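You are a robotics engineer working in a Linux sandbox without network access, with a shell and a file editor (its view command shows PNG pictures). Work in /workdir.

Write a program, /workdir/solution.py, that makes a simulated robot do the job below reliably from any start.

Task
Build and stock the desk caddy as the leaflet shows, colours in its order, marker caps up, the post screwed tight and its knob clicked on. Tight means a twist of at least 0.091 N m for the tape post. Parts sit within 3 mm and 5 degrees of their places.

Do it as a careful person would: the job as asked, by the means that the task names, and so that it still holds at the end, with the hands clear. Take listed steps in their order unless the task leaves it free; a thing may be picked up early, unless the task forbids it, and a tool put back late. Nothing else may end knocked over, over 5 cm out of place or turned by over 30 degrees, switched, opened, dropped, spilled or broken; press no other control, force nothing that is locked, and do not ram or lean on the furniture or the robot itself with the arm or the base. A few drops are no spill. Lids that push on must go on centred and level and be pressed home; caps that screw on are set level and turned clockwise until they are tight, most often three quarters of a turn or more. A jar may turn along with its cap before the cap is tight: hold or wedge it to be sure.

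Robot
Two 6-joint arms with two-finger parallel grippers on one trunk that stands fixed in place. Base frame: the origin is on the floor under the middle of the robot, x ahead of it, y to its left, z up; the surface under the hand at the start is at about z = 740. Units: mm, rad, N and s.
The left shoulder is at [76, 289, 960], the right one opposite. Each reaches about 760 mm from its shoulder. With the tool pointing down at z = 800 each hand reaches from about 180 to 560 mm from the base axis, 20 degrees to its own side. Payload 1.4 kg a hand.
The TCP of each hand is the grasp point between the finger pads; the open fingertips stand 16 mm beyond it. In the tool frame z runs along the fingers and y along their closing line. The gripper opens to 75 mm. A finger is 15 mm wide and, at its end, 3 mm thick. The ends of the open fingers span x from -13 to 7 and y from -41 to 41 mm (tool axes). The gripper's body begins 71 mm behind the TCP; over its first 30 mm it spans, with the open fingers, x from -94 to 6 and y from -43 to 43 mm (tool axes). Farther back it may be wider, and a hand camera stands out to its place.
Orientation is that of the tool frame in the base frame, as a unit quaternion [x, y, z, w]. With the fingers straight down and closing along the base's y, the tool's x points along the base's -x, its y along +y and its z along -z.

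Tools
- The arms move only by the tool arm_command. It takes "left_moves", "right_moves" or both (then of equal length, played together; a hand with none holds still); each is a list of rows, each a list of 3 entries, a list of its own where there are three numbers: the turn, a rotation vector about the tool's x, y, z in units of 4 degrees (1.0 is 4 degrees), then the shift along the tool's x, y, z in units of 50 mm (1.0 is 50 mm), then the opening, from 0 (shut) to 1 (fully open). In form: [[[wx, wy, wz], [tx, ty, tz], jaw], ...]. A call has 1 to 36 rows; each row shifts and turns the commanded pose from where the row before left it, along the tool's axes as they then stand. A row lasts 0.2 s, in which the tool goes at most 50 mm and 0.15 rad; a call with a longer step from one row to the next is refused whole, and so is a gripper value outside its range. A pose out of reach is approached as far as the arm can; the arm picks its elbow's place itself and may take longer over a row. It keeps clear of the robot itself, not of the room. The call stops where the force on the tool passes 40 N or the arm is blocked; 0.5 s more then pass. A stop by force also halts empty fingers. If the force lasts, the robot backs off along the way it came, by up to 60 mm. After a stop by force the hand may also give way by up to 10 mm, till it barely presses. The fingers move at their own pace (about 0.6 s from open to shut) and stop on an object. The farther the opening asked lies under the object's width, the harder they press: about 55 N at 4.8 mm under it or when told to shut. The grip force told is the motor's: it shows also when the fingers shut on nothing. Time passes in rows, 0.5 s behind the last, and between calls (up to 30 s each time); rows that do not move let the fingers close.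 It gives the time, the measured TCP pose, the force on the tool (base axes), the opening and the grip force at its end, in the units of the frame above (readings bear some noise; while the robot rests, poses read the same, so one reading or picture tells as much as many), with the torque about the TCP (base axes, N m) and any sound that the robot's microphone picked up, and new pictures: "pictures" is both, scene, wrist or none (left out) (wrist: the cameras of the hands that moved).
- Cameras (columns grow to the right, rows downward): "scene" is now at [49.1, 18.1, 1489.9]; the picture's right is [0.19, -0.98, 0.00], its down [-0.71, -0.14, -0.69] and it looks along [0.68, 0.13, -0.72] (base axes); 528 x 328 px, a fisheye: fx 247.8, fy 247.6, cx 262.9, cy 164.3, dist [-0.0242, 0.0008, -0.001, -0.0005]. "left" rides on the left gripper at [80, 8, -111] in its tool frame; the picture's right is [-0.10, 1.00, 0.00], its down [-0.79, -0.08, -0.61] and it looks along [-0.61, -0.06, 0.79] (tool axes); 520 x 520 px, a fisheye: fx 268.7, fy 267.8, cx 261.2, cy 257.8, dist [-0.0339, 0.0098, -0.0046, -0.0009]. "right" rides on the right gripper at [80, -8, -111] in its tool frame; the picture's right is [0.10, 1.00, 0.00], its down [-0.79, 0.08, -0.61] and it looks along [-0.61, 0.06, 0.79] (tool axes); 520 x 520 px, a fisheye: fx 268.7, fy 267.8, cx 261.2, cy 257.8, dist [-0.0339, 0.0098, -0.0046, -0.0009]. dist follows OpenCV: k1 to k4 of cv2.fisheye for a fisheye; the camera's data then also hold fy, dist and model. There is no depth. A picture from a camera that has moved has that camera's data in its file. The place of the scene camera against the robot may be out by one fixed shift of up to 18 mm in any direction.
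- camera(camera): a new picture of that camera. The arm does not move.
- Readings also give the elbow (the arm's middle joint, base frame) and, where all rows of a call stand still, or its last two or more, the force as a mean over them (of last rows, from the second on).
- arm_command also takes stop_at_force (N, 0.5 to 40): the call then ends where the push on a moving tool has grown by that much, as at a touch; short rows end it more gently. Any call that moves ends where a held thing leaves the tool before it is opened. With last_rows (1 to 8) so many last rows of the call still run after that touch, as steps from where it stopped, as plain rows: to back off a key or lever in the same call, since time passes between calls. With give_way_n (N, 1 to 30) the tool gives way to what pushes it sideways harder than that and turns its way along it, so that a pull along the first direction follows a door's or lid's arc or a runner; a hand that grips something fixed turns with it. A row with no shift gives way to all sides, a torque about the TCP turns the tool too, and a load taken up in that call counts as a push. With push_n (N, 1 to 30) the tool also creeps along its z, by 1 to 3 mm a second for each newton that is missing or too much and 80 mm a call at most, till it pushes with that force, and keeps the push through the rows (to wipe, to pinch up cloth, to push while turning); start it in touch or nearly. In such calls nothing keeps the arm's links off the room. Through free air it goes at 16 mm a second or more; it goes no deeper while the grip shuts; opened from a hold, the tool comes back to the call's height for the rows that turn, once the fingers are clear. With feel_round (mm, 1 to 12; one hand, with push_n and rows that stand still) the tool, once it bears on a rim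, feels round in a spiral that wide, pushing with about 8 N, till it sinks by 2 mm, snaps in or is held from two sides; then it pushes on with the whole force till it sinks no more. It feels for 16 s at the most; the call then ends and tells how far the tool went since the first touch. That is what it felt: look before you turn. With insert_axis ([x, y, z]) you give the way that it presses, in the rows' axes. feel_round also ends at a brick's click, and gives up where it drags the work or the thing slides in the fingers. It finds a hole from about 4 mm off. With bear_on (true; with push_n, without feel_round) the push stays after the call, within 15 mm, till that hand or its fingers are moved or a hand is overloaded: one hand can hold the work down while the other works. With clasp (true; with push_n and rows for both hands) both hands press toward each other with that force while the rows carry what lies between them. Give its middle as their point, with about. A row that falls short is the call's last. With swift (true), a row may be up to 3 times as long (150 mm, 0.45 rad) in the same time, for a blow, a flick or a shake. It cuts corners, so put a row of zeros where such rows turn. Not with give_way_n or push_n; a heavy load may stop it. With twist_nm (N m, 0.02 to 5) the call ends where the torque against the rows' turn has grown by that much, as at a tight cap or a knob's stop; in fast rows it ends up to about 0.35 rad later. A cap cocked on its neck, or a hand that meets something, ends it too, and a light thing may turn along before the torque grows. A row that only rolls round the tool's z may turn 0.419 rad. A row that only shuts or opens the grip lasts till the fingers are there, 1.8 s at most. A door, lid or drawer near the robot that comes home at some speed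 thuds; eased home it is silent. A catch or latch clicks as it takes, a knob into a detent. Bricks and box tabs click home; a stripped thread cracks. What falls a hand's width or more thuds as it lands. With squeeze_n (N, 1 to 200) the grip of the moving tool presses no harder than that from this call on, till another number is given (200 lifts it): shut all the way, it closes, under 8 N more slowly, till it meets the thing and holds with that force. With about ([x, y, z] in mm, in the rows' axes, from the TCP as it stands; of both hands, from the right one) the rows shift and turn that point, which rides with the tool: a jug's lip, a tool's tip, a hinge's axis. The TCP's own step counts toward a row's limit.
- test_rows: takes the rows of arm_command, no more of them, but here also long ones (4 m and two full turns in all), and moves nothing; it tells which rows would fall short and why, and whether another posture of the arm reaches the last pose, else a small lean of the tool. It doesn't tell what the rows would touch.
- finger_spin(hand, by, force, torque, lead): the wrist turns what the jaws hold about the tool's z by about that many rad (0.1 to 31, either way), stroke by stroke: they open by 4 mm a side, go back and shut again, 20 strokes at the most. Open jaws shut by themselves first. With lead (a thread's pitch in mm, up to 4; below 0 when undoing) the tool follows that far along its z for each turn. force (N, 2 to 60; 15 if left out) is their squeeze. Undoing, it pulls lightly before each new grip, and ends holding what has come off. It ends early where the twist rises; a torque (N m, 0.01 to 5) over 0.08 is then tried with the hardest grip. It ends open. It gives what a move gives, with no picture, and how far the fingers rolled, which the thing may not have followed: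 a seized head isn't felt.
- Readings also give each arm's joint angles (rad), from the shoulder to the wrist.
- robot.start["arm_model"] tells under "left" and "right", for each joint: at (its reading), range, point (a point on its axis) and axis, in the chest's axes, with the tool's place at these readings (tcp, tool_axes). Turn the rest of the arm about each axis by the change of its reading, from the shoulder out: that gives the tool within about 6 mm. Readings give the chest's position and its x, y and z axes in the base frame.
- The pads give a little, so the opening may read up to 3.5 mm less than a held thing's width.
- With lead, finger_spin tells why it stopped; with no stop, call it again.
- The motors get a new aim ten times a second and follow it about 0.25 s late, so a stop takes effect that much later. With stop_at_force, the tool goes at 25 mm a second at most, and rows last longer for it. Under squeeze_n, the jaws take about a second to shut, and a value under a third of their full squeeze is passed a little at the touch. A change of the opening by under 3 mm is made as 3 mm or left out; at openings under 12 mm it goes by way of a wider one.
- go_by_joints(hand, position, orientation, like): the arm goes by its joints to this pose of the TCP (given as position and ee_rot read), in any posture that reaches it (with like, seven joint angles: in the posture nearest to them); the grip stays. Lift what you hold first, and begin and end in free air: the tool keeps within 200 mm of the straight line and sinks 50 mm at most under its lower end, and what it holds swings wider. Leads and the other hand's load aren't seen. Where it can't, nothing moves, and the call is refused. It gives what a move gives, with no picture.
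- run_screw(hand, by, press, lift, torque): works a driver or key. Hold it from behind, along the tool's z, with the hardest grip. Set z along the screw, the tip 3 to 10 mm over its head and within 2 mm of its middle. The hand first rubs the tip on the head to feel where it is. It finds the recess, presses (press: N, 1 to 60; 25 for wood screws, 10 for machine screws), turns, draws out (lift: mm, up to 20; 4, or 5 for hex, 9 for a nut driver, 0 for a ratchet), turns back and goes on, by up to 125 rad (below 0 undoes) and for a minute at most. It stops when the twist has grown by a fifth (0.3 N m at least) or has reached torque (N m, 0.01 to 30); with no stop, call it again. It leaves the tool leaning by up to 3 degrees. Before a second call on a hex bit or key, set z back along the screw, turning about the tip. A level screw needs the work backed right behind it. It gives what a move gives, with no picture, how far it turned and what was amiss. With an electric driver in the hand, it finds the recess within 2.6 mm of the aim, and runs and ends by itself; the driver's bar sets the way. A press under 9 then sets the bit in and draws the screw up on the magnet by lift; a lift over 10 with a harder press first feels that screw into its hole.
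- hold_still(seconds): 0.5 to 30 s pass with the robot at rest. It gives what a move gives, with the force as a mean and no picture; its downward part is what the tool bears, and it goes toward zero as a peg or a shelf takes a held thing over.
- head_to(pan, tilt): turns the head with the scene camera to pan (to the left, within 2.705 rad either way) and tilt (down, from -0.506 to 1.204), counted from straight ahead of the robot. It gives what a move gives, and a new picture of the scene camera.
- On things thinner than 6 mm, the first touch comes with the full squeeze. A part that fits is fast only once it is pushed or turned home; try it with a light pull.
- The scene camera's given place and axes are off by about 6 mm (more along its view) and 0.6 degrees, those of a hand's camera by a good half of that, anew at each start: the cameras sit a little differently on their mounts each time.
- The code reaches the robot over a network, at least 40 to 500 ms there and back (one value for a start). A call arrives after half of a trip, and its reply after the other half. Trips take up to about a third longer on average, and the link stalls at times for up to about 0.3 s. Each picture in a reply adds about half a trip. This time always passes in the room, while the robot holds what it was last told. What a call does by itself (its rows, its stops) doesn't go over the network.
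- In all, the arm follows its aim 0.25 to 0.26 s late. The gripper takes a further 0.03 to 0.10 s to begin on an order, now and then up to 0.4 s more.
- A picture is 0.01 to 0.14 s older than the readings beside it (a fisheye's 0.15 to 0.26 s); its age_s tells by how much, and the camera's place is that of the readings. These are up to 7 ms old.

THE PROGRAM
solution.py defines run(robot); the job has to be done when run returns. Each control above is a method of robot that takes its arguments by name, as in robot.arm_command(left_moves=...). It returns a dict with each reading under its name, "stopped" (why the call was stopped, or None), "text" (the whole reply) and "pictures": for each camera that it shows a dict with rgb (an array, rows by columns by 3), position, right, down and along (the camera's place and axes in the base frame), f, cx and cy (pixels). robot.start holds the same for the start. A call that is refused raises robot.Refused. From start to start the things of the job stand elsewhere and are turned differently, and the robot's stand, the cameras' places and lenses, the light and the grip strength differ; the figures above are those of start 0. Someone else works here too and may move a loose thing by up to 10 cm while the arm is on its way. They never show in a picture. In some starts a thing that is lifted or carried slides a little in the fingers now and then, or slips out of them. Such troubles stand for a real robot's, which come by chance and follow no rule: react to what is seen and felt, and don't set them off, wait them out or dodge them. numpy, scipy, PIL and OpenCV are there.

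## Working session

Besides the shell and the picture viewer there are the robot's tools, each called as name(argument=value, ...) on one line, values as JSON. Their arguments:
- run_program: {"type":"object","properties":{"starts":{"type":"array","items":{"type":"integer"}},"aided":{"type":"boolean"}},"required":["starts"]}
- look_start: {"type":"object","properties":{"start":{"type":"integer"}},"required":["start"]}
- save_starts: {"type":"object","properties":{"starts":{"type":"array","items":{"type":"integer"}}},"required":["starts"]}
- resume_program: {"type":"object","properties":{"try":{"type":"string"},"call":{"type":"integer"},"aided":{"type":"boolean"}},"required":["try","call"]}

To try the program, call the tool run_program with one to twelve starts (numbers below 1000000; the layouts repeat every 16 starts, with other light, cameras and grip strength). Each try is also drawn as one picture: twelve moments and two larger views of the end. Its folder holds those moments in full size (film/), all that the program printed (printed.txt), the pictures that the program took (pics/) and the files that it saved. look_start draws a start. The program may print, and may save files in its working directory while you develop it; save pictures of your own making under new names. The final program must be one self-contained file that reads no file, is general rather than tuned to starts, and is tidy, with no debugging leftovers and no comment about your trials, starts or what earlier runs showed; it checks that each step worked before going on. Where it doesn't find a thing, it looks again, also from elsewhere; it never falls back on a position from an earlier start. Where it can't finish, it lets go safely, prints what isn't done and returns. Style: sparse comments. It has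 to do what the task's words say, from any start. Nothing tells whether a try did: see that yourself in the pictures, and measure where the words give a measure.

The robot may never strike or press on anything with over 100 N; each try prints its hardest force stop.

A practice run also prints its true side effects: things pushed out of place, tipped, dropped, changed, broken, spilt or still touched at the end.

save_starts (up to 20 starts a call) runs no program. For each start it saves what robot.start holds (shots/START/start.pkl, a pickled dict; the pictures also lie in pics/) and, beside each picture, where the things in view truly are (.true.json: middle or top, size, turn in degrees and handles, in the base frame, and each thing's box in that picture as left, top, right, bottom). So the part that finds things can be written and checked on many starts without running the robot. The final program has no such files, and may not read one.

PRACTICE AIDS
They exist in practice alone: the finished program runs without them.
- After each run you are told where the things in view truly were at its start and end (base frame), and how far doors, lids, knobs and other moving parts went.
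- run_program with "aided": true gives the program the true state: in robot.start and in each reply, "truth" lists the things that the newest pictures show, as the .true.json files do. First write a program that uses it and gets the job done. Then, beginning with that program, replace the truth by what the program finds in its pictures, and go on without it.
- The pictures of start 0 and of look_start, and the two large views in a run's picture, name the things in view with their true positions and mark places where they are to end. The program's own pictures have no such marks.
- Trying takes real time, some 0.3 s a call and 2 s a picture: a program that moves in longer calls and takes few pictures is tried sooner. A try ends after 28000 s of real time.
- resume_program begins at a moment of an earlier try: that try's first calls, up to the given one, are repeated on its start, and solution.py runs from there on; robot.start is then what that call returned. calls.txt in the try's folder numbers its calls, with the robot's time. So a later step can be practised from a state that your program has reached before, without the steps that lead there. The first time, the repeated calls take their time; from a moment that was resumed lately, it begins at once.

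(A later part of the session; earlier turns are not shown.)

View /workdir/runs/038_start54/film.png

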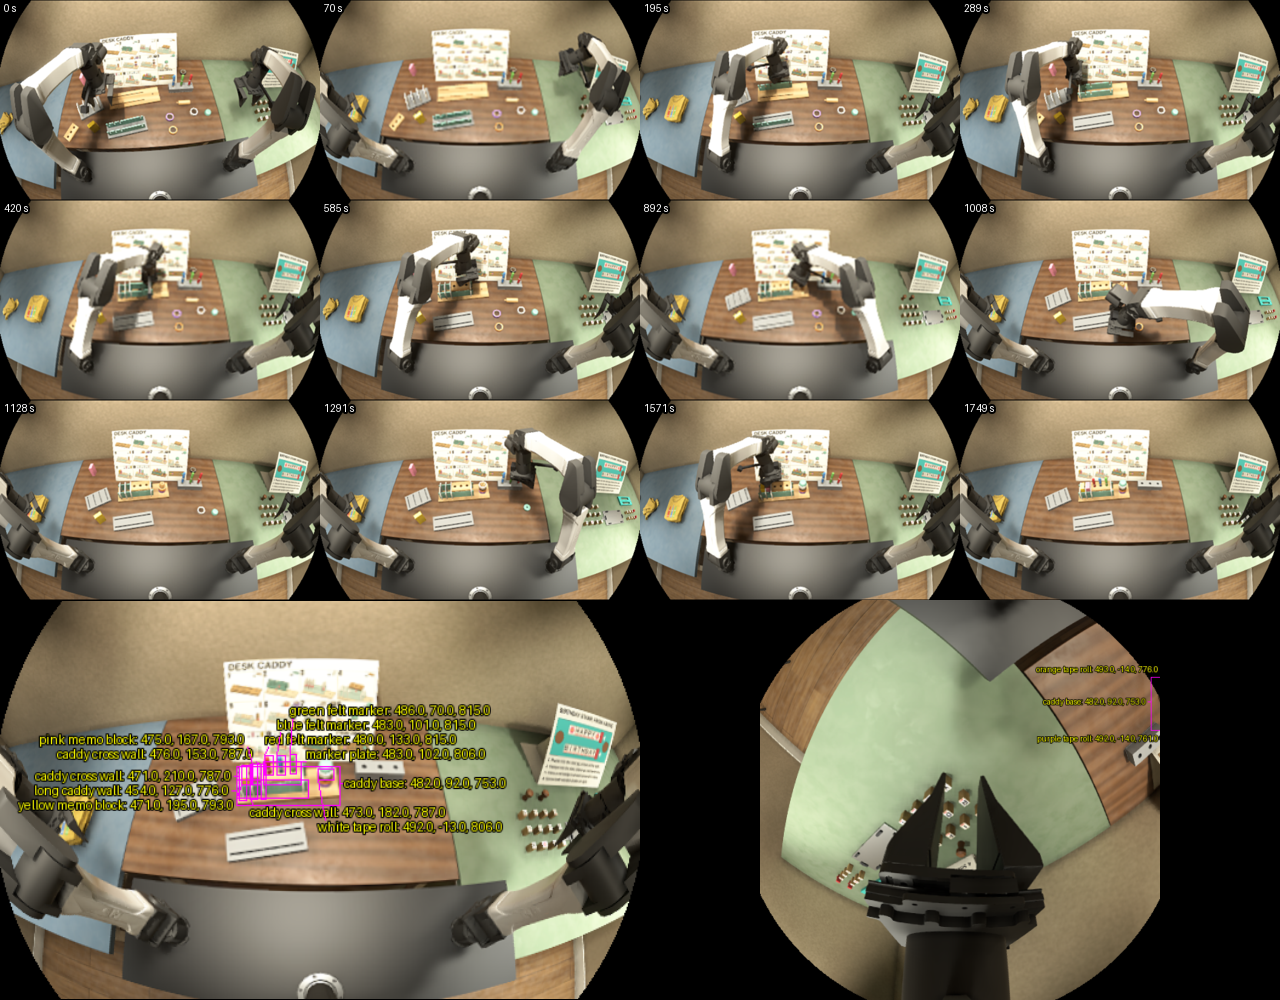

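```bash
cd /workdir/runs; for s in 50 52 55 56 59 54 62 63; do echo "== $s"; grep -E "touch|level" 038_start$s/log.txt | cut -c1-130; grep -E "twists|  post " 038_start$s/log.txt | tail -4 | cut -c1-170; grep -E "press |heard" 038_start$s/log.txt | tail -3 | cut -c1-150; grep -E "doubts" 038_start$s/log.txt; done
```

```text
== 50
[51]   touch -1.16 (-2.2 -0.5 3.8)
[56]   level (-1.1 0.1 -0.3 -0.0 -0.5 0.1) force (-6.8 -4.7 2.8)
[78]   touch -0.69 (0.6 0.6 5.3)
[81]   level (0.1 -0.1 -0.4 0.2 -0.5 0.0) force (-0.2 1.4 4.2)
[495]   twists (5.0 11.0 10.0 18.0 16.0 22.0 22.0 40.0) aside (-0.8 0.6 0.0) force (-3.2 0.0 13.3)
[499]   post (105.9 0.2 12.2) base (438.4 -124.2 739.1) dragged -0.02 screwed 1090.00
[504]   twists (56.0) aside (-0.6 0.6 0.0) force (-3.7 -0.9 14.1)
[508]   post (105.9 0.2 12.3) base (438.7 -124.0 739.1) dragged -0.17 screwed 1095.00
[647]   press 22 (-0.7 -1.6 0.4 -0.4 0.1 -0.1) force (1.1 0.5 17.7)
[648] ODD {'heard': 'snap'}
[648]   press 26 (-0.6 -2.0 -0.9 -0.6 0.2 0.0) force (-2.4 -1.5 21.1)
[792] doubts []
== 52
[51]   touch -1.11 (4.8 -2.0 4.8)
[54]   level (0.4 0.3 -0.3 0.1 0.2 -0.0) force (1.4 -0.2 0.3)
[76]   touch -1.28 (2.4 -2.0 5.2)
[79]   level (-1.0 0.5 0.6 0.2 0.4 0.1) force (5.2 -4.3 2.3)
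[495]   twists (8.0 17.0 14.0 16.0 17.0 23.0 28.0 58.0) aside (1.0 -0.9 0.0) force (-3.1 -2.8 11.1)
[499]   post (105.4 -0.6 11.0) base (478.9 22.4 739.2) dragged 1.76 screwed 1090.00
[505]   twists (29.0 41.0) aside (0.6 0.4 0.0) force (-1.1 -2.0 10.7)
[509]   post (105.4 -0.5 11.0) base (479.4 22.8 739.2) dragged -0.28 screwed 1100.00
[695]   press 10 (0.1 -0.0 1.2 -0.0 -0.1 -0.2) force (-1.7 -1.4 7.6)
[696] ODD {'heard': 'snap'}
[696]   press 14 (0.4 -0.5 -0.0 -0.1 -0.2 -0.2) force (-3.7 -1.4 9.6)
[858] doubts []
== 55
[50]   touch -0.30 (-0.6 -0.6 3.0)
[53]   level (-1.0 1.2 -0.4 0.4 -0.1 0.0) force (7.5 2.4 2.3)
[75]   touch -0.08 (-2.4 -2.2 3.7)
[78]   level (-0.1 0.8 -0.6 -0.0 -0.2 -0.0) force (-1.7 -0.2 1.5)
[532]   twists (11.0 7.0 12.0 17.0 20.0 19.0 36.0) aside (0.6 1.3 0.0) force (2.9 -1.0 12.7)
[536]   post (106.6 -0.5 11.4) base (551.7 -81.1 739.2) dragged -0.32 screwed 1085.00
[542]   twists (37.0) aside (-1.9 1.4 0.0) force (3.7 1.2 14.2)
[546]   post (106.6 -0.5 11.5) base (551.0 -81.0 739.2) dragged 0.29 screwed 1090.00
[685]   press 14 (-0.6 -0.4 -0.4 -0.2 0.2 -0.1) force (2.4 1.7 12.6)
[686] ODD {'heard': 'snap'}
[686]   press 18 (-0.9 -0.8 -2.4 -0.1 0.2 0.0) force (3.8 1.9 15.7)
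[863] doubts []
== 56
[51]   touch -2.00 (3.0 2.2 5.3)
[54]   level (0.3 -0.2 0.9 0.3 -0.5 0.1) force (7.1 5.8 2.3)
[81]   touch -0.56 (3.7 -3.8 4.9)
[84]   level (-0.4 0.7 -0.1 0.2 0.6 -0.1) force (3.6 -4.5 2.1)
[495]   twists (4.0 5.0 12.0 12.0 17.0 17.0 22.0 48.0) aside (-1.6 0.7 0.0) force (-5.9 -1.1 12.2)
[499]   post (106.1 -0.2 12.2) base (427.9 -23.1 739.5) dragged 0.19 screwed 1090.00
[504]   twists (39.0) aside (-0.3 -0.6 0.0) force (-3.7 -2.5 14.0)
[508]   post (106.1 -0.2 12.1) base (428.0 -23.0 739.4) dragged -0.05 screwed 1095.00
[659]   press 14 (-0.1 -1.4 1.1 -0.5 0.2 0.0) force (-1.0 0.7 10.3)
[660] ODD {'heard': 'snap'}
[660]   press 18 (-0.1 -1.4 -0.4 -0.4 0.2 0.0) force (2.4 -0.8 15.1)
[811] doubts []
== 59
[60]   touch -0.49 (-1.0 -0.5 3.4)
[63]   level (-1.6 1.9 -0.3 0.3 -0.4 -0.2) force (-2.0 0.3 1.9)
[85]   touch 0.48 (1.1 0.5 2.8)
[88]   level (-0.9 1.2 -1.2 0.0 -0.3 -0.1) force (-5.5 -2.4 1.8)
[488]   twists (3.0 8.0 14.0 18.0 21.0 19.0 23.0 47.0) aside (-1.5 -0.6 0.0) force (-6.7 -0.9 9.9)
[492]   post (105.4 -0.1 11.8) base (532.3 0.8 738.6) dragged 0.23 screwed 1090.00
[498]   twists (55.0) aside (-0.4 0.0 0.0) force (6.0 0.6 13.1)
[502]   post (105.3 -0.0 11.7) base (532.5 0.9 738.6) dragged -0.04 screwed 1095.00
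[696]   press 14 (-1.3 -1.5 -1.8 -0.4 0.2 0.1) force (-2.6 -1.7 11.2)
[697] ODD {'heard': 'snap'}
[697]   press 18 (-1.2 -1.5 -3.2 -0.5 0.1 0.1) force (-1.9 -2.0 14.4)
[844] doubts []
== 54
[51]   touch -3.99 (4.5 -1.3 4.4)
[54]   level (-0.9 -0.3 2.8 0.3 0.8 -0.2) force (-3.9 -0.1 3.0)
[63]   touch -2.88 (0.6 1.5 2.6)
[66]   level (-0.3 -0.6 0.8 0.2 0.4 0.0) force (-3.6 0.3 2.6)
[89]   touch 1.05 (-0.2 -0.6 4.2)
[92]   level (-0.2 0.7 -1.2 0.1 0.2 -0.0) force (4.2 -2.4 -0.8)
[521]   twists (10.0 14.0 15.0 16.0 23.0 22.0 26.0 48.0) aside (-0.9 0.3 0.0) force (3.8 0.9 13.1)
[525]   post (105.4 -0.3 11.4) base (494.6 95.6 739.0) dragged 0.42 screwed 1090.00
[533]   twists (28.0 48.0) aside (-0.6 1.1 0.0) force (3.6 0.2 13.5)
[537]   post (105.4 -0.3 11.4) base (494.4 95.6 739.0) dragged 0.05 screwed 1100.00
[755]   press 6 (-0.5 -2.7 2.3 -0.5 0.2 -0.1) force (1.2 -1.4 5.6)
[756] ODD {'heard': 'snap'}
[756]   press 10 (-1.0 -2.9 0.1 -0.5 0.4 -0.1) force (3.4 -2.5 8.8)
[923] doubts []
== 62
[50]   touch -0.65 (3.0 -1.6 6.1)
[53]   level (0.1 0.0 -1.6 -0.2 -0.1 0.0) force (-2.9 0.8 2.9)
[75]   touch 2.09 (-0.9 -0.5 5.6)
[78]   level (0.3 0.0 -1.2 -0.1 -0.0 0.1) force (-4.4 0.6 1.1)
[493]   twists (10.0 11.0 13.0 20.0 20.0 25.0 44.0) aside (-1.0 -1.0 0.0) force (-1.5 1.0 10.0)
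[497]   post (105.9 0.2 11.3) base (459.6 108.9 739.3) dragged 0.04 screwed 1085.00
[502]   twists (33.0) aside (0.5 -1.2 0.0) force (1.3 -1.4 11.0)
[506]   post (105.9 0.2 11.3) base (459.5 108.9 739.3) dragged -0.01 screwed 1090.00
[643] ODD {'heard': 'snap'}
[643]   press 18 (0.5 -1.6 -2.5 -0.3 -0.1 0.2) force (-2.3 -1.4 14.1)
[690] ODD {'heard': 'thud'}
[863] doubts []
== 63
[51]   touch -2.08 (2.2 -0.6 4.1)
[54]   level (0.2 0.3 0.5 0.1 0.6 -0.0) force (3.5 -3.1 3.5)
[76]   touch 1.10 (0.6 -0.9 4.9)
[81]   level (-0.3 -0.4 -0.7 0.1 0.6 -0.1) force (1.9 -1.8 0.7)
[503]   twists (4.0 8.0 9.0 13.0 17.0 23.0 20.0 44.0) aside (-2.0 -0.4 0.0) force (-3.5 -2.0 13.6)
[507]   post (106.6 -0.2 12.6) base (440.1 73.4 739.2) dragged 0.08 screwed 1090.00
[512]   twists (55.0) aside (-0.9 -1.4 0.0) force (-4.1 -4.2 14.7)
[516]   post (106.7 -0.2 12.4) base (440.1 73.7 739.2) dragged -0.01 screwed 1095.00
[676] ODD {'heard': 'snap'}
[676]   press 22 (-0.6 -2.8 -1.0 -0.3 0.6 0.2) force (-1.0 -0.4 18.3)
[751] ODD {'heard': 'thud'}
[871] doubts []
```

```bash
cd /workdir/dev; cat src/k_handler.py
```

```text
# ---------------------------------------------------------------- taking, carrying and setting down

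SQUEEZE = {"long wall": 200, "cross wall": 200, "plate": 30, "post": 200, "knob": 200, "roll": 15, "memo": 15, "marker": 20}
SPARE, LEEWAY, OVER, HOVER = {"memo": 5}, {"memo": 2, "marker": 2}, 4.0, 14.0
WAYS, ROCKING = {"x": np.array([1, 0.35, 0]), "y": np.array([0.35, 1, 0]), "xy": np.array([1, 1, 0])}, {"plate": 4 * DEG}
GRIP_PLAY = np.array([1, 0.15, 1, 0.25 * DEG, 1.5 * DEG, 0.25 * DEG])
Plan = namedtuple("Plan", "score grasp arm thing stopover takes", defaults=[None, None])


def circling(radii):
    return np.resize(spokes(8), (len(radii), 3)) * radii[:, None]


class Handler(Lookout):
    def lift_of(self, thing):
        """How far a thing has to be lifted to be free."""
        P = Obstacles(self.arms[0], [thing], other_arm=False).points
        around = cKDTree(apply(thing.pose(), thing.shape.skin)[:, :2]).query(P[:, :2], distance_upper_bound=3)[0] < 3
        return 28 + np.clip(P[around, 2].max(initial=0) - thing.lowest(), 0, 80)

    def source(self, arm, thing):
        return Station(arm, thing, thing.pose(), self.lift_of(thing))

    def target(self, arm, thing, site):
        return Station(arm, thing, site.pose(), site.top + OVER + HOVER, SPARE.get(thing.kind, 12))

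    def free_spots(self, thing):
        """Handy spots on the table with room for a thing, the best first."""
        obstacles = Obstacles(self.arms[0], thing.family(), other_arm=False).points
        spots = grid(np.arange(270, 520, 30), np.arange(-440, 441, 40))
        room = cKDTree(obstacles[obstacles[:, 2] < TABLE + 100, :2]).query(spots)[0] - thing.shape.radius
        merit = np.minimum(room, 70) - 0.2 * np.abs(np.min([norm(spots - shoulder(side)[:2]) for side in (1, -1)], 0) - 320)
        merit[room < 20] = -np.inf
        for _ in range(8):
            if merit.max() > -np.inf:
                spot = spots[np.argmax(merit)]
                merit[norm(spots - spot) < 90] = -np.inf
                yield spot

    def stopovers(self, thing):
        """Free places where a thing can stand to be taken anew."""
        if thing.kind in RACKS:
            others = cKDTree(np.concatenate([apply(t.pose(), t.shape.skin) for t in self.world.things if t.kind in RACKS and t is not thing]))
            return [site for site in self.berths[thing.kind] if others.query(apply(site.pose(), thing.shape.skin))[0].min() > 10]
        return [Site(None, flat(*spot, 0, turn) @ rest) for spot in self.free_spots(thing) for rest, turns in USUAL_RESTS[thing.kind]
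                for turn in np.arange(0, max(turns[-1] - 0.01, 0.01), np.pi / 4)]

    def plans(self, things, site):
        """Ways to get one of some like things to a site, the plainest first: in one go, by a stopover, from hand to hand."""
        kind, loaded = things[0].kind, [arm for arm in self.arms if arm.held in things]
        targets = {arm: self.target(arm, things[0], site) for arm in self.arms}
        sources = [self.source(arm, thing) for arm, thing in product(self.arms, () if loaded else things)]
        yield [Plan(*best_grasp([source, targets[source.arm]], GRASPS[kind]), source.arm, source.thing) for source in sources]
        ends = {arm: target.priced(GRASPS[kind]) for arm, target in targets.items()}
        for grasps in (GRASPS[kind], GRASPS[kind] + AWKWARD[kind]):
            starts = [(arm, arm.held, [self.hold_of(arm)]) for arm in loaded] + [(s.arm, s.thing, s.priced(grasps)) for s in sources]
            yield [plan for start in starts for plan in self.detours(*start, site, ends)]
        yield self.handovers(starts, ends)
        ways_on = [s for s in self.stopovers(things[0])[:12] if self.onward(things[0], s, ends) > -np.inf]
        yield self.handovers(starts, {arm: sum((self.target(arm, things[0], s).priced(GRASPS[kind]) for s in ways_on), []) for arm in self.arms})

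    def handovers(self, starts, takes):
        meetings = [(arm, thing, best_meeting(arm, thing, grasps, self.other(arm), takes[self.other(arm)])) for arm, thing, grasps in starts]
        return [Plan(meeting.score, meeting.given, arm, thing, None, takes[self.other(arm)]) for arm, thing, meeting in meetings if meeting]

    @staticmethod
    def onward(thing, stopover, ends, beat=-np.inf):
        """How well a thing can be taken from a stopover with one of the grasps that suit its site."""
        return max(best_grasp([Station(arm, thing, stopover.pose(), 28 + stopover.top)], grasps, beat)[0] for arm, grasps in ends.items())

    def plan(self, things, site):
        for plans in self.plans(things, site):
            if any(plan.grasp for plan in plans):
                return max(plans, key=lambda plan: plan.score)
        things[0].known = any(arm.held is things[0] for arm in self.arms)
        raise Trouble(f"no hand can bring the {things[0]}")

    def detours(self, arm, thing, grasps, site, ends):
        """Ever better plans that lead to a stopover from where the thing can go on."""
        best, hope = -np.inf, max((1 - grasp.cost for takes in ends.values() for grasp in takes), default=None)
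        stopovers = self.stopovers(thing) if grasps and hope is not None else []
        ways = [norm(s.pose()[:2, 3] - [thing.pose()[:2, 3], site.pose()[:2, 3]]).sum() / 600 for s in stopovers]
        for way, stopover in sorted(zip(ways, stopovers), key=lambda pair: pair[0]):
            score, grasp = best_grasp([self.target(arm, thing, stopover)], grasps, best + way - hope)
            if grasp:
                score += self.onward(thing, stopover, ends, best + way - score) - way
            if score > best:
                best = score
                yield Plan(score, grasp, arm, thing, stopover)

    def hold_of(self, arm):
        return arm.grasp._replace(tool=inverse(arm.held.local), slack=3.5, cost=0.0)

    def fetch(self, things, site, afresh):
        """Gets one of some like things into a hand so that it can go to a site; gives the hand, and the site turned to suit it."""
        for attempt in range(6):
            for arm in self.arms:
                reach = arm.held in things and (attempt or not afresh) and self.target(arm, arm.held, site).reach(self.hold_of(arm))
                if reach:
                    return arm, site.turned(reach.symmetry)
            _, grasp, arm, thing, stopover, takes = plan = self.plan(things, site)
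            note("plan", thing, arm.name, plan.score, "lean", np.degrees(np.arccos(-grasp.tool[2, 2])), grasp.tool[:3, 3], stopover and stopover.pose()[:3, 3], "HANDOVER" * bool(takes))  #D
            if not arm.held:
                self.pick(arm, thing, grasp)
            if takes:
                self.hand_over(arm, takes)
            reach = stopover and self.target(arm, thing, stopover).reach(self.hold_of(arm))
            if reach:
                self.lower(arm, stopover.turned(reach.symmetry))
                self.release(arm, stopover.turned(reach.symmetry))
        raise Trouble(f"the {things[0]} can't be had the right way")

    def hand_over(self, giver, grasps):
        """Passes a thing to the other hand, which takes it with one of some grasps."""
        thing, taker = giver.held, self.other(giver)
        meeting = best_meeting(giver, thing, [self.hold_of(giver)], taker, grasps)
        if not meeting:
            raise Trouble(f"the {thing} can't be passed on")
        self.travel(giver, meeting.pose @ inverse(thing.local))
        self.loosen_grip(giver, 2)
        self.watch_load(giver, self.look(giver))
        thing.local, taker.jaw = thing.local @ meeting.symmetry, meeting.taken.opening
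        tool = thing.pose() @ meeting.taken.tool
        self.travel(taker, tool @ frame(-BACK_OFF * Z), alone=False)
        self.grab(taker, thing, meeting.taken, -tool[:3, 2], 0.2)
        giver.held = None
        self.set_jaw(giver, giver.grasp.opening)
        self.line(giver, giver.pose() @ frame(-BACK_OFF * Z), 8)
        self.loosen_grip(taker, 3)
        self.watch_load(taker, self.look(taker))
        note("  taken", thing.match, "width", taker.width, twist(thing.local @ meeting.taken.tool) / loose(1, 1, 1, 1))  #D

    def sight(self, arm, thing, spread):
        """Checks in a new picture where a thing is."""
        root = thing.root()
        root.loosen(spread)
        picture = self.look(arm)
        for body, wider in ((root, loose(10, 1, 0, 8)), (thing, loose(2, 2, 4, 2)))[:1 + (thing.kind in GRASPS)]:
            if not seen(thing):
                self.world.seek(picture, body, wider)
        note("  sight", thing, thing.match)  #D
        if not seen(thing):
            lost = thing if seen(root) else root
            lost.known = root.parent is not None
            raise Trouble(f"the {lost} is not where it was")
        return picture

    def watch_load(self, arm, picture):
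        """Finds a held thing anew if it has slid in the fingers."""
        thing, before = arm.held, arm.held.local
        for scale in (5, 12):
            if thing.match and not thing.match.fits:
                self.world.seek(picture, thing, scale * GRIP_PLAY, PAD)
                note("  seek load", scale, thing.match, twist(thing.local @ inverse(before)) / loose(1, 1, 1, 1))  #D
        slide = twist(thing.local @ inverse(before))
        if norm(slide[:3]) > 5 or norm(slide[3:]) > 6 * DEG:
            raise Trouble(f"the {thing} has slid in the fingers")

    def pick(self, arm, thing, grasp):
        lift, reach = self.lift_of(thing), self.source(arm, thing).reach(grasp)
        thing.local, arm.jaw = thing.local @ reach.symmetry, grasp.opening
        self.travel(arm, shifted(reach.tool, lift * Z))
        self.grab(arm, thing, grasp, Z, 1)
        self.line(arm, shifted(arm.pose(), lift * Z), 8)
        self.loosen_grip(arm, 4 if grasp.skew.any() else 1.5)
        self.watch_load(arm, self.look(arm))
        note("  held", thing.match, "width", arm.width, twist(thing.local @ grasp.tool) / loose(1, 1, 1, 1))  #D

    def grab(self, arm, thing, grasp, away, doubt):
        """Closes in on a thing by sight, against a direction, and grips it."""
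        self.sight(arm, thing, doubt * loose(4, 0.5, 0, 3))
        self.line(arm, shifted(thing.pose() @ before_shutting(grasp), 12 * away), 8)
        self.sight(arm, thing, loose(0.7, 0.3, 0, 0.3))
        self.settle(arm, thing.pose() @ before_shutting(grasp))
        note("  at grasp", twist(inverse(thing.pose() @ grasp.tool) @ arm.pose()) / loose(1, 1, 1, 1))  #D
        self.shut_on(arm, thing, grasp)
        local = inverse(arm.pose()) @ thing.pose() @ before_shutting(grasp) @ inverse(grasp.tool)
        pad = apply(local, apply(grasp.tool, PAD))
        local = shifted(turned(local, np.cross(local[:3, :3] @ grasp.tool[:3, 1], Y), pad), -pad[1] * Y)
        thing.root().loosen(loose(2, 0, 0, 1.5))
        thing.put(arm, local, np.zeros(6))
        arm.held, arm.grasp = thing, grasp

    def shut_on(self, arm, thing, grasp):
        self.set_jaw(arm, 0, SQUEEZE[thing.kind])
        note("  width", arm.width, "grip", arm.grip)  #D
        if not -4.2 < arm.width - grasp.width < 2.5:
            self.set_jaw(arm, grasp.opening)
            thing.known = thing.root().parent is not None
            raise Trouble(f"the {thing} is not in the grip")

    def loosen_grip(self, arm, scale):
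        """Allows for a held thing having slid and turned between the pads."""
        arm.held.loosen(scale * GRIP_PLAY, PAD)

    def guide(self, arm, site, offsets):
        """Moves the held thing through poses that are given as offsets from its site."""
        if not self.trace(arm, site.off_by(np.array(offsets)) @ inverse(arm.held.local), free=False):
            raise Trouble(f"the {arm.held} has met something")

    def approach(self, arm, site, offset):
        """Brings the held thing to a pose over its site, by sight."""
        thing = arm.held
        self.travel(arm, site.off_by(shifted(offset, HOVER * Z)) @ inverse(thing.local))
        for scale in (1, 0.15):
            self.loosen_grip(arm, 2 * scale)
            self.watch_load(arm, self.sight(arm, site.parent, scale * loose(4, 1, 0.1, 3)) if site.parent else self.look(arm))
            note("  approach", thing.match, twist(inverse(offset) @ site.offset(arm.held)) / loose(1, 1, 1, 1), "grip", twist(thing.local @ arm.grasp.tool) / loose(1, 1, 1, 1))  #D
            self.line(arm, site.off_by(offset) @ inverse(thing.local), 6)
        note("  ready", twist(inverse(offset) @ site.offset(arm.held)) / loose(1, 1, 1, 1))  #D

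    def report(self, arm, site, tag):  #D
        note("  " + tag, twist(site.offset(arm.held)) / loose(1, 1, 1, 1), "force", arm.force)  #D

    def descend(self, arm, site, height):
        """Takes the held thing straight down to a height over its site, in stages."""
        now = site.offset(arm.held)[2, 3]
        for stage in np.array_split(np.append(np.arange(now - 4, height, -4), height), int(abs(now - height) / 22) + 1):
            self.guide(arm, site, [frame(z * Z) for z in stage])
            if site.offset(arm.held)[2, 3] > max(stage[-1], 0) + 5:
                raise Trouble(f"the {arm.held} is held up")

    def enter(self, arm, site, entry, way, stance=np.eye(4), point=np.zeros(3)):
        """Lowers a point of the held thing past a height, circling so that it finds its way; each try sets in at another spot."""
        def height():
            return (apply(site.offset(arm.held), point) - apply(stance, point))[2]
        swing, top = np.sin(np.linspace(0.3, np.pi, 17)), min(height(), entry + 2)
        for k in range(14):
            if height() < entry - min(4, entry / 2):
                return
            offsets = WAYS[way] * (0.9 * np.sqrt(k) * spin(2, 2.4 * k) @ X + circling(min(1.3 + 0.2 * k, 2.6) * swing))
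            tilts = -WAYS[way][[1, 0, 2]] * circling(ROCKING.get(arm.held.kind, 0) * (k > 0) * swing)
            poses = shifted(np.array([turned(stance, tilt, point) for tilt in tilts]), offsets + np.outer(np.linspace(top, entry - 8, 17), Z))
            self.guide(arm, site, np.r_[poses[[0, 0] * (k > 0)], poses])
            note("  entry", entry, apply(site.offset(arm.held), point) - apply(stance, point), arm.force)  #D
            top = max(height(), entry) + 2.5
        raise Trouble(f"the {arm.held} does not go in")

    def lower(self, arm, site, press=3.5):
        """Takes the held thing to a site and lowers it in."""
        self.approach(arm, site, frame((site.top + OVER) * Z))
        for entry, way in site.entries:
            if site.offset(arm.held)[2, 3] > entry + 7:
                self.descend(arm, site, entry + 2)
            self.enter(arm, site, entry, way)
        self.descend(arm, site, -press)
        self.report(arm, site, "down")  #D

    def check_seat(self, arm, site):
        if site.parent:
            site.parent.loosen(loose(3, 0, 0, 1.5))
        self.loosen_grip(arm, 1.5)
        self.watch_load(arm, self.look(arm))
        self.report(arm, site, "seen")  #D
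        if not site.holds(arm.held, 7, 5):
            raise Trouble(f"the {arm.held} does not sit right")

    def release(self, arm, site):
        thing = arm.held
        self.relax(arm)
        arm.held = None
        thing.put(site.parent, site.local, loose(1, 1.5, 1, 1) if site.parent else loose(1, 0.15, 0.1, 1))
        thing.root().loosen(loose(2, 0, 0, 1))
        self.set_jaw(arm, min(FULL_OPENING, arm.grasp.width + SPARE.get(thing.kind, 12)))
        self.line(arm, shifted(arm.pose(), 40 * Z), 8)
        try:
            self.sight(arm, thing, loose(0.5, 0, 0, 0.3))
        except Trouble:
            thing.known = False
            raise
        note("  released", twist(inverse(site.pose()) @ thing.pose()) / loose(1, 1, 1, 1))  #D

    def recover(self):
        """Takes the hands out of touch with whatever they were working on."""
        for arm in self.arms:
            if arm.pose()[2, 3] < TABLE + 210 and not self.is_aside(arm):
                self.relax(arm)
                if not arm.held and not arm.jaw:
                    self.set_jaw(arm, min(FULL_OPENING, arm.width + 15))
                low = arm.held.lowest() if arm.held else arm.pose()[2, 3] - 16
                tools = np.array([shifted(arm.pose(), h * Z) for h in np.arange(0, max(TABLE + 100 - low, 20), 6)])
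                self.trace(arm, tools[:1 + np.cumprod(ease(arm, tools[1:])[0] > -0.15).sum()], free=False)

    def let_go(self, arm, neatly):
        """Sets a held thing down wherever there is room."""
        for site in self.stopovers(arm.held) if neatly else ():
            reach = self.target(arm, arm.held, site).reach(self.hold_of(arm))
            if reach:
                self.lower(arm, site.turned(reach.symmetry))
                return self.release(arm, site.turned(reach.symmetry))
        self.lay_down(arm)

    def lay_down(self, arm):
        """Lowers a held thing, turned as it is, to the table at a free spot."""
        thing = arm.held
        for spot in self.free_spots(thing):
            for turn in SPINS[::3]:
                pose = turn @ thing.pose()
                P = apply(pose, thing.shape.points)
                pose = shifted(pose, np.append(spot - P[:, :2].mean(0), TABLE + 2 - P[:, 2].min()))
                tool = pose @ inverse(thing.local)
                eases, qs = ease(arm, np.array([tool, shifted(tool, 40 * Z)]))
                if eases.min() > 0 and Obstacles(arm, other_arm=False).gaps(qs, hand_solids(FULL_OPENING)).min() > 0:
                    self.travel(arm, shifted(tool, 40 * Z))
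                    self.line(arm, tool, 6, free=False)
                    arm.held, thing.parent, thing.local, thing.known = None, None, pose, False
                    self.set_jaw(arm, FULL_OPENING)
                    return self.line(arm, shifted(tool, 40 * Z), 8)
        raise Trouble(f"there is no place for the {thing}")
```

```bash
cd /workdir/runs; awk -F'[][]' '$2>=509 && $2<=600' 038_start52/log.txt | cut -c1-190 | head -60; echo; awk -F'[][]' '$2>=605 && $2<=700' 038_start59/log.txt | cut -c1-170 | head -70
```

```text
[509]   sight base <e0.98 c0.32 s0.33 n218>
[509]   post (105.4 -0.5 11.0) base (479.4 22.8 739.2) dragged -0.28 screwed 1100.00
[510] === checkpoint 8
[511] TROUBLE no hand can bring the purple roll
[526] find again purple roll (0.6) (-1.0 -0.0 0.0 729.3 0.0 -1.0 0.0 -215.8 0.0 0.0 1.0 740.0)
[526] TROUBLE no hand can bring the purple roll
[539] find again purple roll (0.6) (1.0 0.0 0.0 730.3 -0.0 1.0 0.0 -216.7 0.0 0.0 1.0 740.0)
[539] TROUBLE no hand can bring the purple roll
[552] find again purple roll (0.6) (-1.0 0.0 0.0 730.3 -0.0 -1.0 0.0 -217.9 0.0 0.0 1.0 740.0)
[552] plan purple roll right -0.71 lean 45.00 (-4.9 0.0 17.4) (360.0 -160.0 740.0) 
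[556]   sight purple roll <e0.98 c0.84 s1.00 n146>
[558]   sight purple roll <e0.99 c0.86 s1.00 n145>
[559]    settle (0.7 -0.8 3.4)
[560]    settle (1.0 -0.7 1.0)
[560]   at grasp (-1.4 -0.7 -0.0 0.0 0.1 0.0)
[561]   width 41.20 grip 12.70
[563]   held <e0.88 c0.85 s0.81 n118> width 41.20 (-0.7 -0.1 -0.7 0.0 0.0 -0.0)
[567]   approach <e0.90 c0.68 s0.87 n126> (-6.2 -0.8 5.0 -0.7 0.3 0.2) grip (5.4 0.0 1.6 -0.0 0.0 0.0)
[569]   approach <e0.92 c0.68 s0.89 n129> (-2.0 -0.8 -2.1 -0.3 0.2 0.4) grip (5.4 0.0 1.7 -0.0 -0.1 0.0)
[570]   ready (0.3 -0.7 0.6 0.0 -0.0 0.1)
[571]   down (4.3 1.3 -0.2 0.5 -1.1 -0.1) force (-2.6 -0.6 3.1)
[575]   sight purple roll <e0.96 c0.93 s1.00 n145>
[575]   released (3.6 0.9 0.1 -0.0 0.0 -0.0)
[575] plan purple roll right 1.84 lean 20.00 (-2.4 0.0 18.1) None 
[578]   sight purple roll <e0.94 c0.92 s1.00 n145>
[580]   sight purple roll <e0.97 c0.91 s1.00 n145>
[581]    settle (0.5 -0.0 0.4)
[581]   at grasp (-0.6 -0.0 -0.2 0.0 -0.1 0.0)
[582]   width 41.20 grip 12.50
[584]   held <e0.91 c0.89 s0.81 n117> width 41.20 (-0.9 -0.1 -0.6 -0.1 0.0 0.0)
[587]   sight base <e0.97 c0.67 s0.46 n338>
[587]   approach <e0.87 c0.92 s0.81 n117> (0.6 1.2 15.6 0.5 0.2 -0.2) grip (-0.7 -0.2 -1.0 -0.0 -0.2 0.0)
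[589]   sight base <e0.95 c0.71 s0.45 n331>
[589]   approach <e0.91 c0.94 s0.81 n117> (1.1 -0.8 -0.6 -0.4 0.1 -0.1) grip (-0.7 -0.2 -1.0 -0.1 0.0 0.0)
[590]   ready (0.7 -0.1 -0.3 -0.1 -0.1 -0.1)
[591]   entry 50.20 (0.7 -1.2 42.5) (-4.5 -0.9 1.1)
[594]   down (0.2 -0.8 -2.9 0.1 0.0 -0.0) force (1.1 0.8 0.7)
[598]   sight purple roll <e0.96 c0.85 s0.57 n82>
[598]   released (-0.2 0.3 1.0 0.0 -0.0 -0.0)
[598] === checkpoint 9
[599] plan orange roll right 1.63 lean 20.00 (-2.4 0.0 20.1) None 

[606]   sight knob <e0.46 c0.52 s0.96 n90>
[607]    settle (1.3 -0.0 4.7)
[608]    settle (0.9 0.2 2.4)
[609]    settle (0.8 0.6 1.8)
[609]   at grasp (-1.8 0.6 -0.7 -0.0 -0.2 -0.0)
[610]   width 36.50 grip 56.80
[612]   held <e0.51 c0.22 s0.86 n79> width 36.50 (2.0 0.0 0.5 -0.1 1.6 0.1)
[615]   sight base <e0.84 c0.12 s0.16 n118>
[615]   approach <e0.50 c0.73 s0.88 n79> (-0.3 -2.7 12.5 -1.7 0.9 0.1) grip (1.6 -0.0 1.0 -0.1 2.9 0.1)
[617]   sight base <e0.80 c0.12 s0.16 n122>
[617]   approach <e0.43 c0.41 s0.90 n81> (-1.0 -0.6 -1.2 -0.3 0.4 0.1) grip (1.9 0.0 0.8 -0.2 3.0 0.1)
[618]   ready (-1.4 1.7 2.9 0.3 0.4 -0.2)
[619]   entry 12.00 (-0.2 2.0 11.8) (-5.7 -5.1 2.8)
[620]   entry 12.00 (-0.8 3.2 12.0) (1.0 2.7 4.0)
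[621]   entry 12.00 (0.8 1.0 10.9) (-7.8 -6.5 1.9)
[622]   entry 12.00 (-0.6 3.6 11.4) (3.2 3.0 3.0)
[623]   entry 12.00 (-1.0 3.3 11.4) (-6.0 -3.8 2.9)
[624]   entry 12.00 (1.3 1.2 11.0) (-3.1 -1.9 2.2)
[625]   entry 12.00 (-1.1 4.9 11.4) (-5.2 -4.3 2.0)
[626]   entry 12.00 (0.1 1.7 10.8) (-6.8 -4.2 2.6)
[627]   entry 12.00 (1.4 2.9 10.8) (-6.0 -4.5 1.8)
[628]   entry 12.00 (-0.3 5.5 11.5) (-5.5 -4.3 1.4)
[629]   entry 12.00 (1.6 0.6 10.7) (-5.2 -3.8 2.8)
[630]   entry 12.00 (0.7 4.3 11.5) (-2.0 -1.1 3.3)
[631]   entry 12.00 (-0.9 2.4 11.3) (-9.7 -6.5 3.2)
[632]   entry 12.00 (4.9 1.5 10.5) (-3.5 -2.4 2.1)
[632] TROUBLE the knob does not go in
[637]   sight base <e0.78 c0.19 s0.14 n106>
[637]   approach <e0.54 c0.77 s0.90 n81> (-0.0 -0.9 13.5 -0.0 -0.0 -0.3) grip (1.5 0.1 -1.0 -0.1 2.8 0.0)
[639]   sight base <e0.75 c0.14 s0.16 n117>
[639]   approach <e0.49 c0.42 s0.90 n81> (-0.9 -0.3 0.2 0.1 -0.2 -0.1) grip (1.7 0.1 -1.3 -0.1 2.7 0.1)
[640]   ready (-0.0 -0.6 -2.1 -0.1 0.0 0.1)
[641]   entry 12.00 (-1.7 2.7 11.8) (-5.2 -1.7 4.1)
[642]   entry 12.00 (-1.1 3.1 12.7) (-5.6 -4.6 2.9)
[643]   entry 12.00 (0.8 1.6 12.0) (-5.6 -3.4 2.9)
[644]   entry 12.00 (-0.3 3.8 12.3) (-7.0 -3.6 2.2)
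[645]   entry 12.00 (0.9 1.8 12.6) (-7.3 -4.1 2.4)
[646]   entry 12.00 (1.1 1.4 12.0) (-6.6 -3.9 2.8)
[647]   entry 12.00 (-1.6 5.5 12.9) (-1.7 -0.5 2.5)
[648]   entry 12.00 (-0.0 1.3 12.2) (-2.6 -1.9 3.4)
[649]   entry 12.00 (2.3 2.9 11.8) (-4.8 -3.3 2.2)
[650]   entry 12.00 (0.4 3.0 12.5) (-5.4 -3.8 2.4)
[651]   entry 12.00 (2.1 0.1 12.0) (-4.9 -5.2 1.9)
[652]   entry 12.00 (1.0 3.0 12.4) (-7.3 -4.6 2.3)
[653]   entry 12.00 (-0.8 0.4 12.5) (-4.9 -2.5 2.7)
[654]   entry 12.00 (2.6 0.3 11.6) (-4.5 -3.5 1.8)
[654] TROUBLE the knob does not go in
[659]   sight base <e0.81 c0.33 s0.31 n231>
[659]   approach <e0.46 c0.53 s0.85 n53> (0.0 -1.6 13.1 -2.9 -0.1 0.0) grip (0.8 -0.0 -0.1 -0.1 5.1 -0.0)
[661]   sight base <e0.80 c0.43 s0.31 n232>
[661]   approach <e0.48 c0.27 s0.91 n80> (3.3 -0.8 -2.6 0.9 -0.4 0.0) grip (0.7 -0.1 -0.5 0.0 3.7 -0.1)
[662]   ready (0.6 -1.0 -1.6 -0.0 -0.0 0.0)
[663]   entry 12.00 (-2.0 4.9 11.9) (-1.2 0.1 3.8)
[664]   entry 12.00 (-1.7 4.0 11.7) (-4.1 -2.8 3.6)
[665]   entry 12.00 (-0.9 2.9 11.5) (-5.2 -2.7 2.5)
[666]   entry 12.00 (-1.5 5.4 11.7) (-6.4 -3.4 3.2)
[667]   entry 12.00 (-0.7 4.3 11.7) (-4.0 -0.5 2.8)
[668]   entry 12.00 (-1.2 3.9 11.8) (-1.2 0.4 2.8)
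[669]   entry 12.00 (-2.4 6.5 12.1) (-5.0 -2.4 1.8)
[670]   entry 12.00 (-1.4 2.6 11.8) (-5.8 -2.1 3.7)
[671]   entry 12.00 (-0.7 4.6 11.8) (-5.4 -1.9 3.1)
[672]   entry 12.00 (-2.7 7.1 11.8) (-4.1 -1.9 3.0)
[673]   entry 12.00 (-0.3 1.9 11.6) (-3.7 -1.4 3.4)
[674]   entry 12.00 (-1.7 7.9 11.8) (-2.6 -0.7 3.3)
[675]   entry 12.00 (-4.3 3.6 11.6) (-4.6 -1.8 3.8)
[676]   entry 12.00 (0.3 3.2 11.6) (-3.3 -1.2 2.1)
[676] TROUBLE the knob does not go in
[678] plan knob right 2.07 lean 48.70 (-4.1 0.1 18.7) (360.0 -200.0 740.0) 
[681]   seek load 5 <e0.82 c0.00 s0.85 n52> (-3.2 -0.2 6.0 0.4 10.2 -1.0)
[681] TROUBLE the knob has slid in the fingers
```

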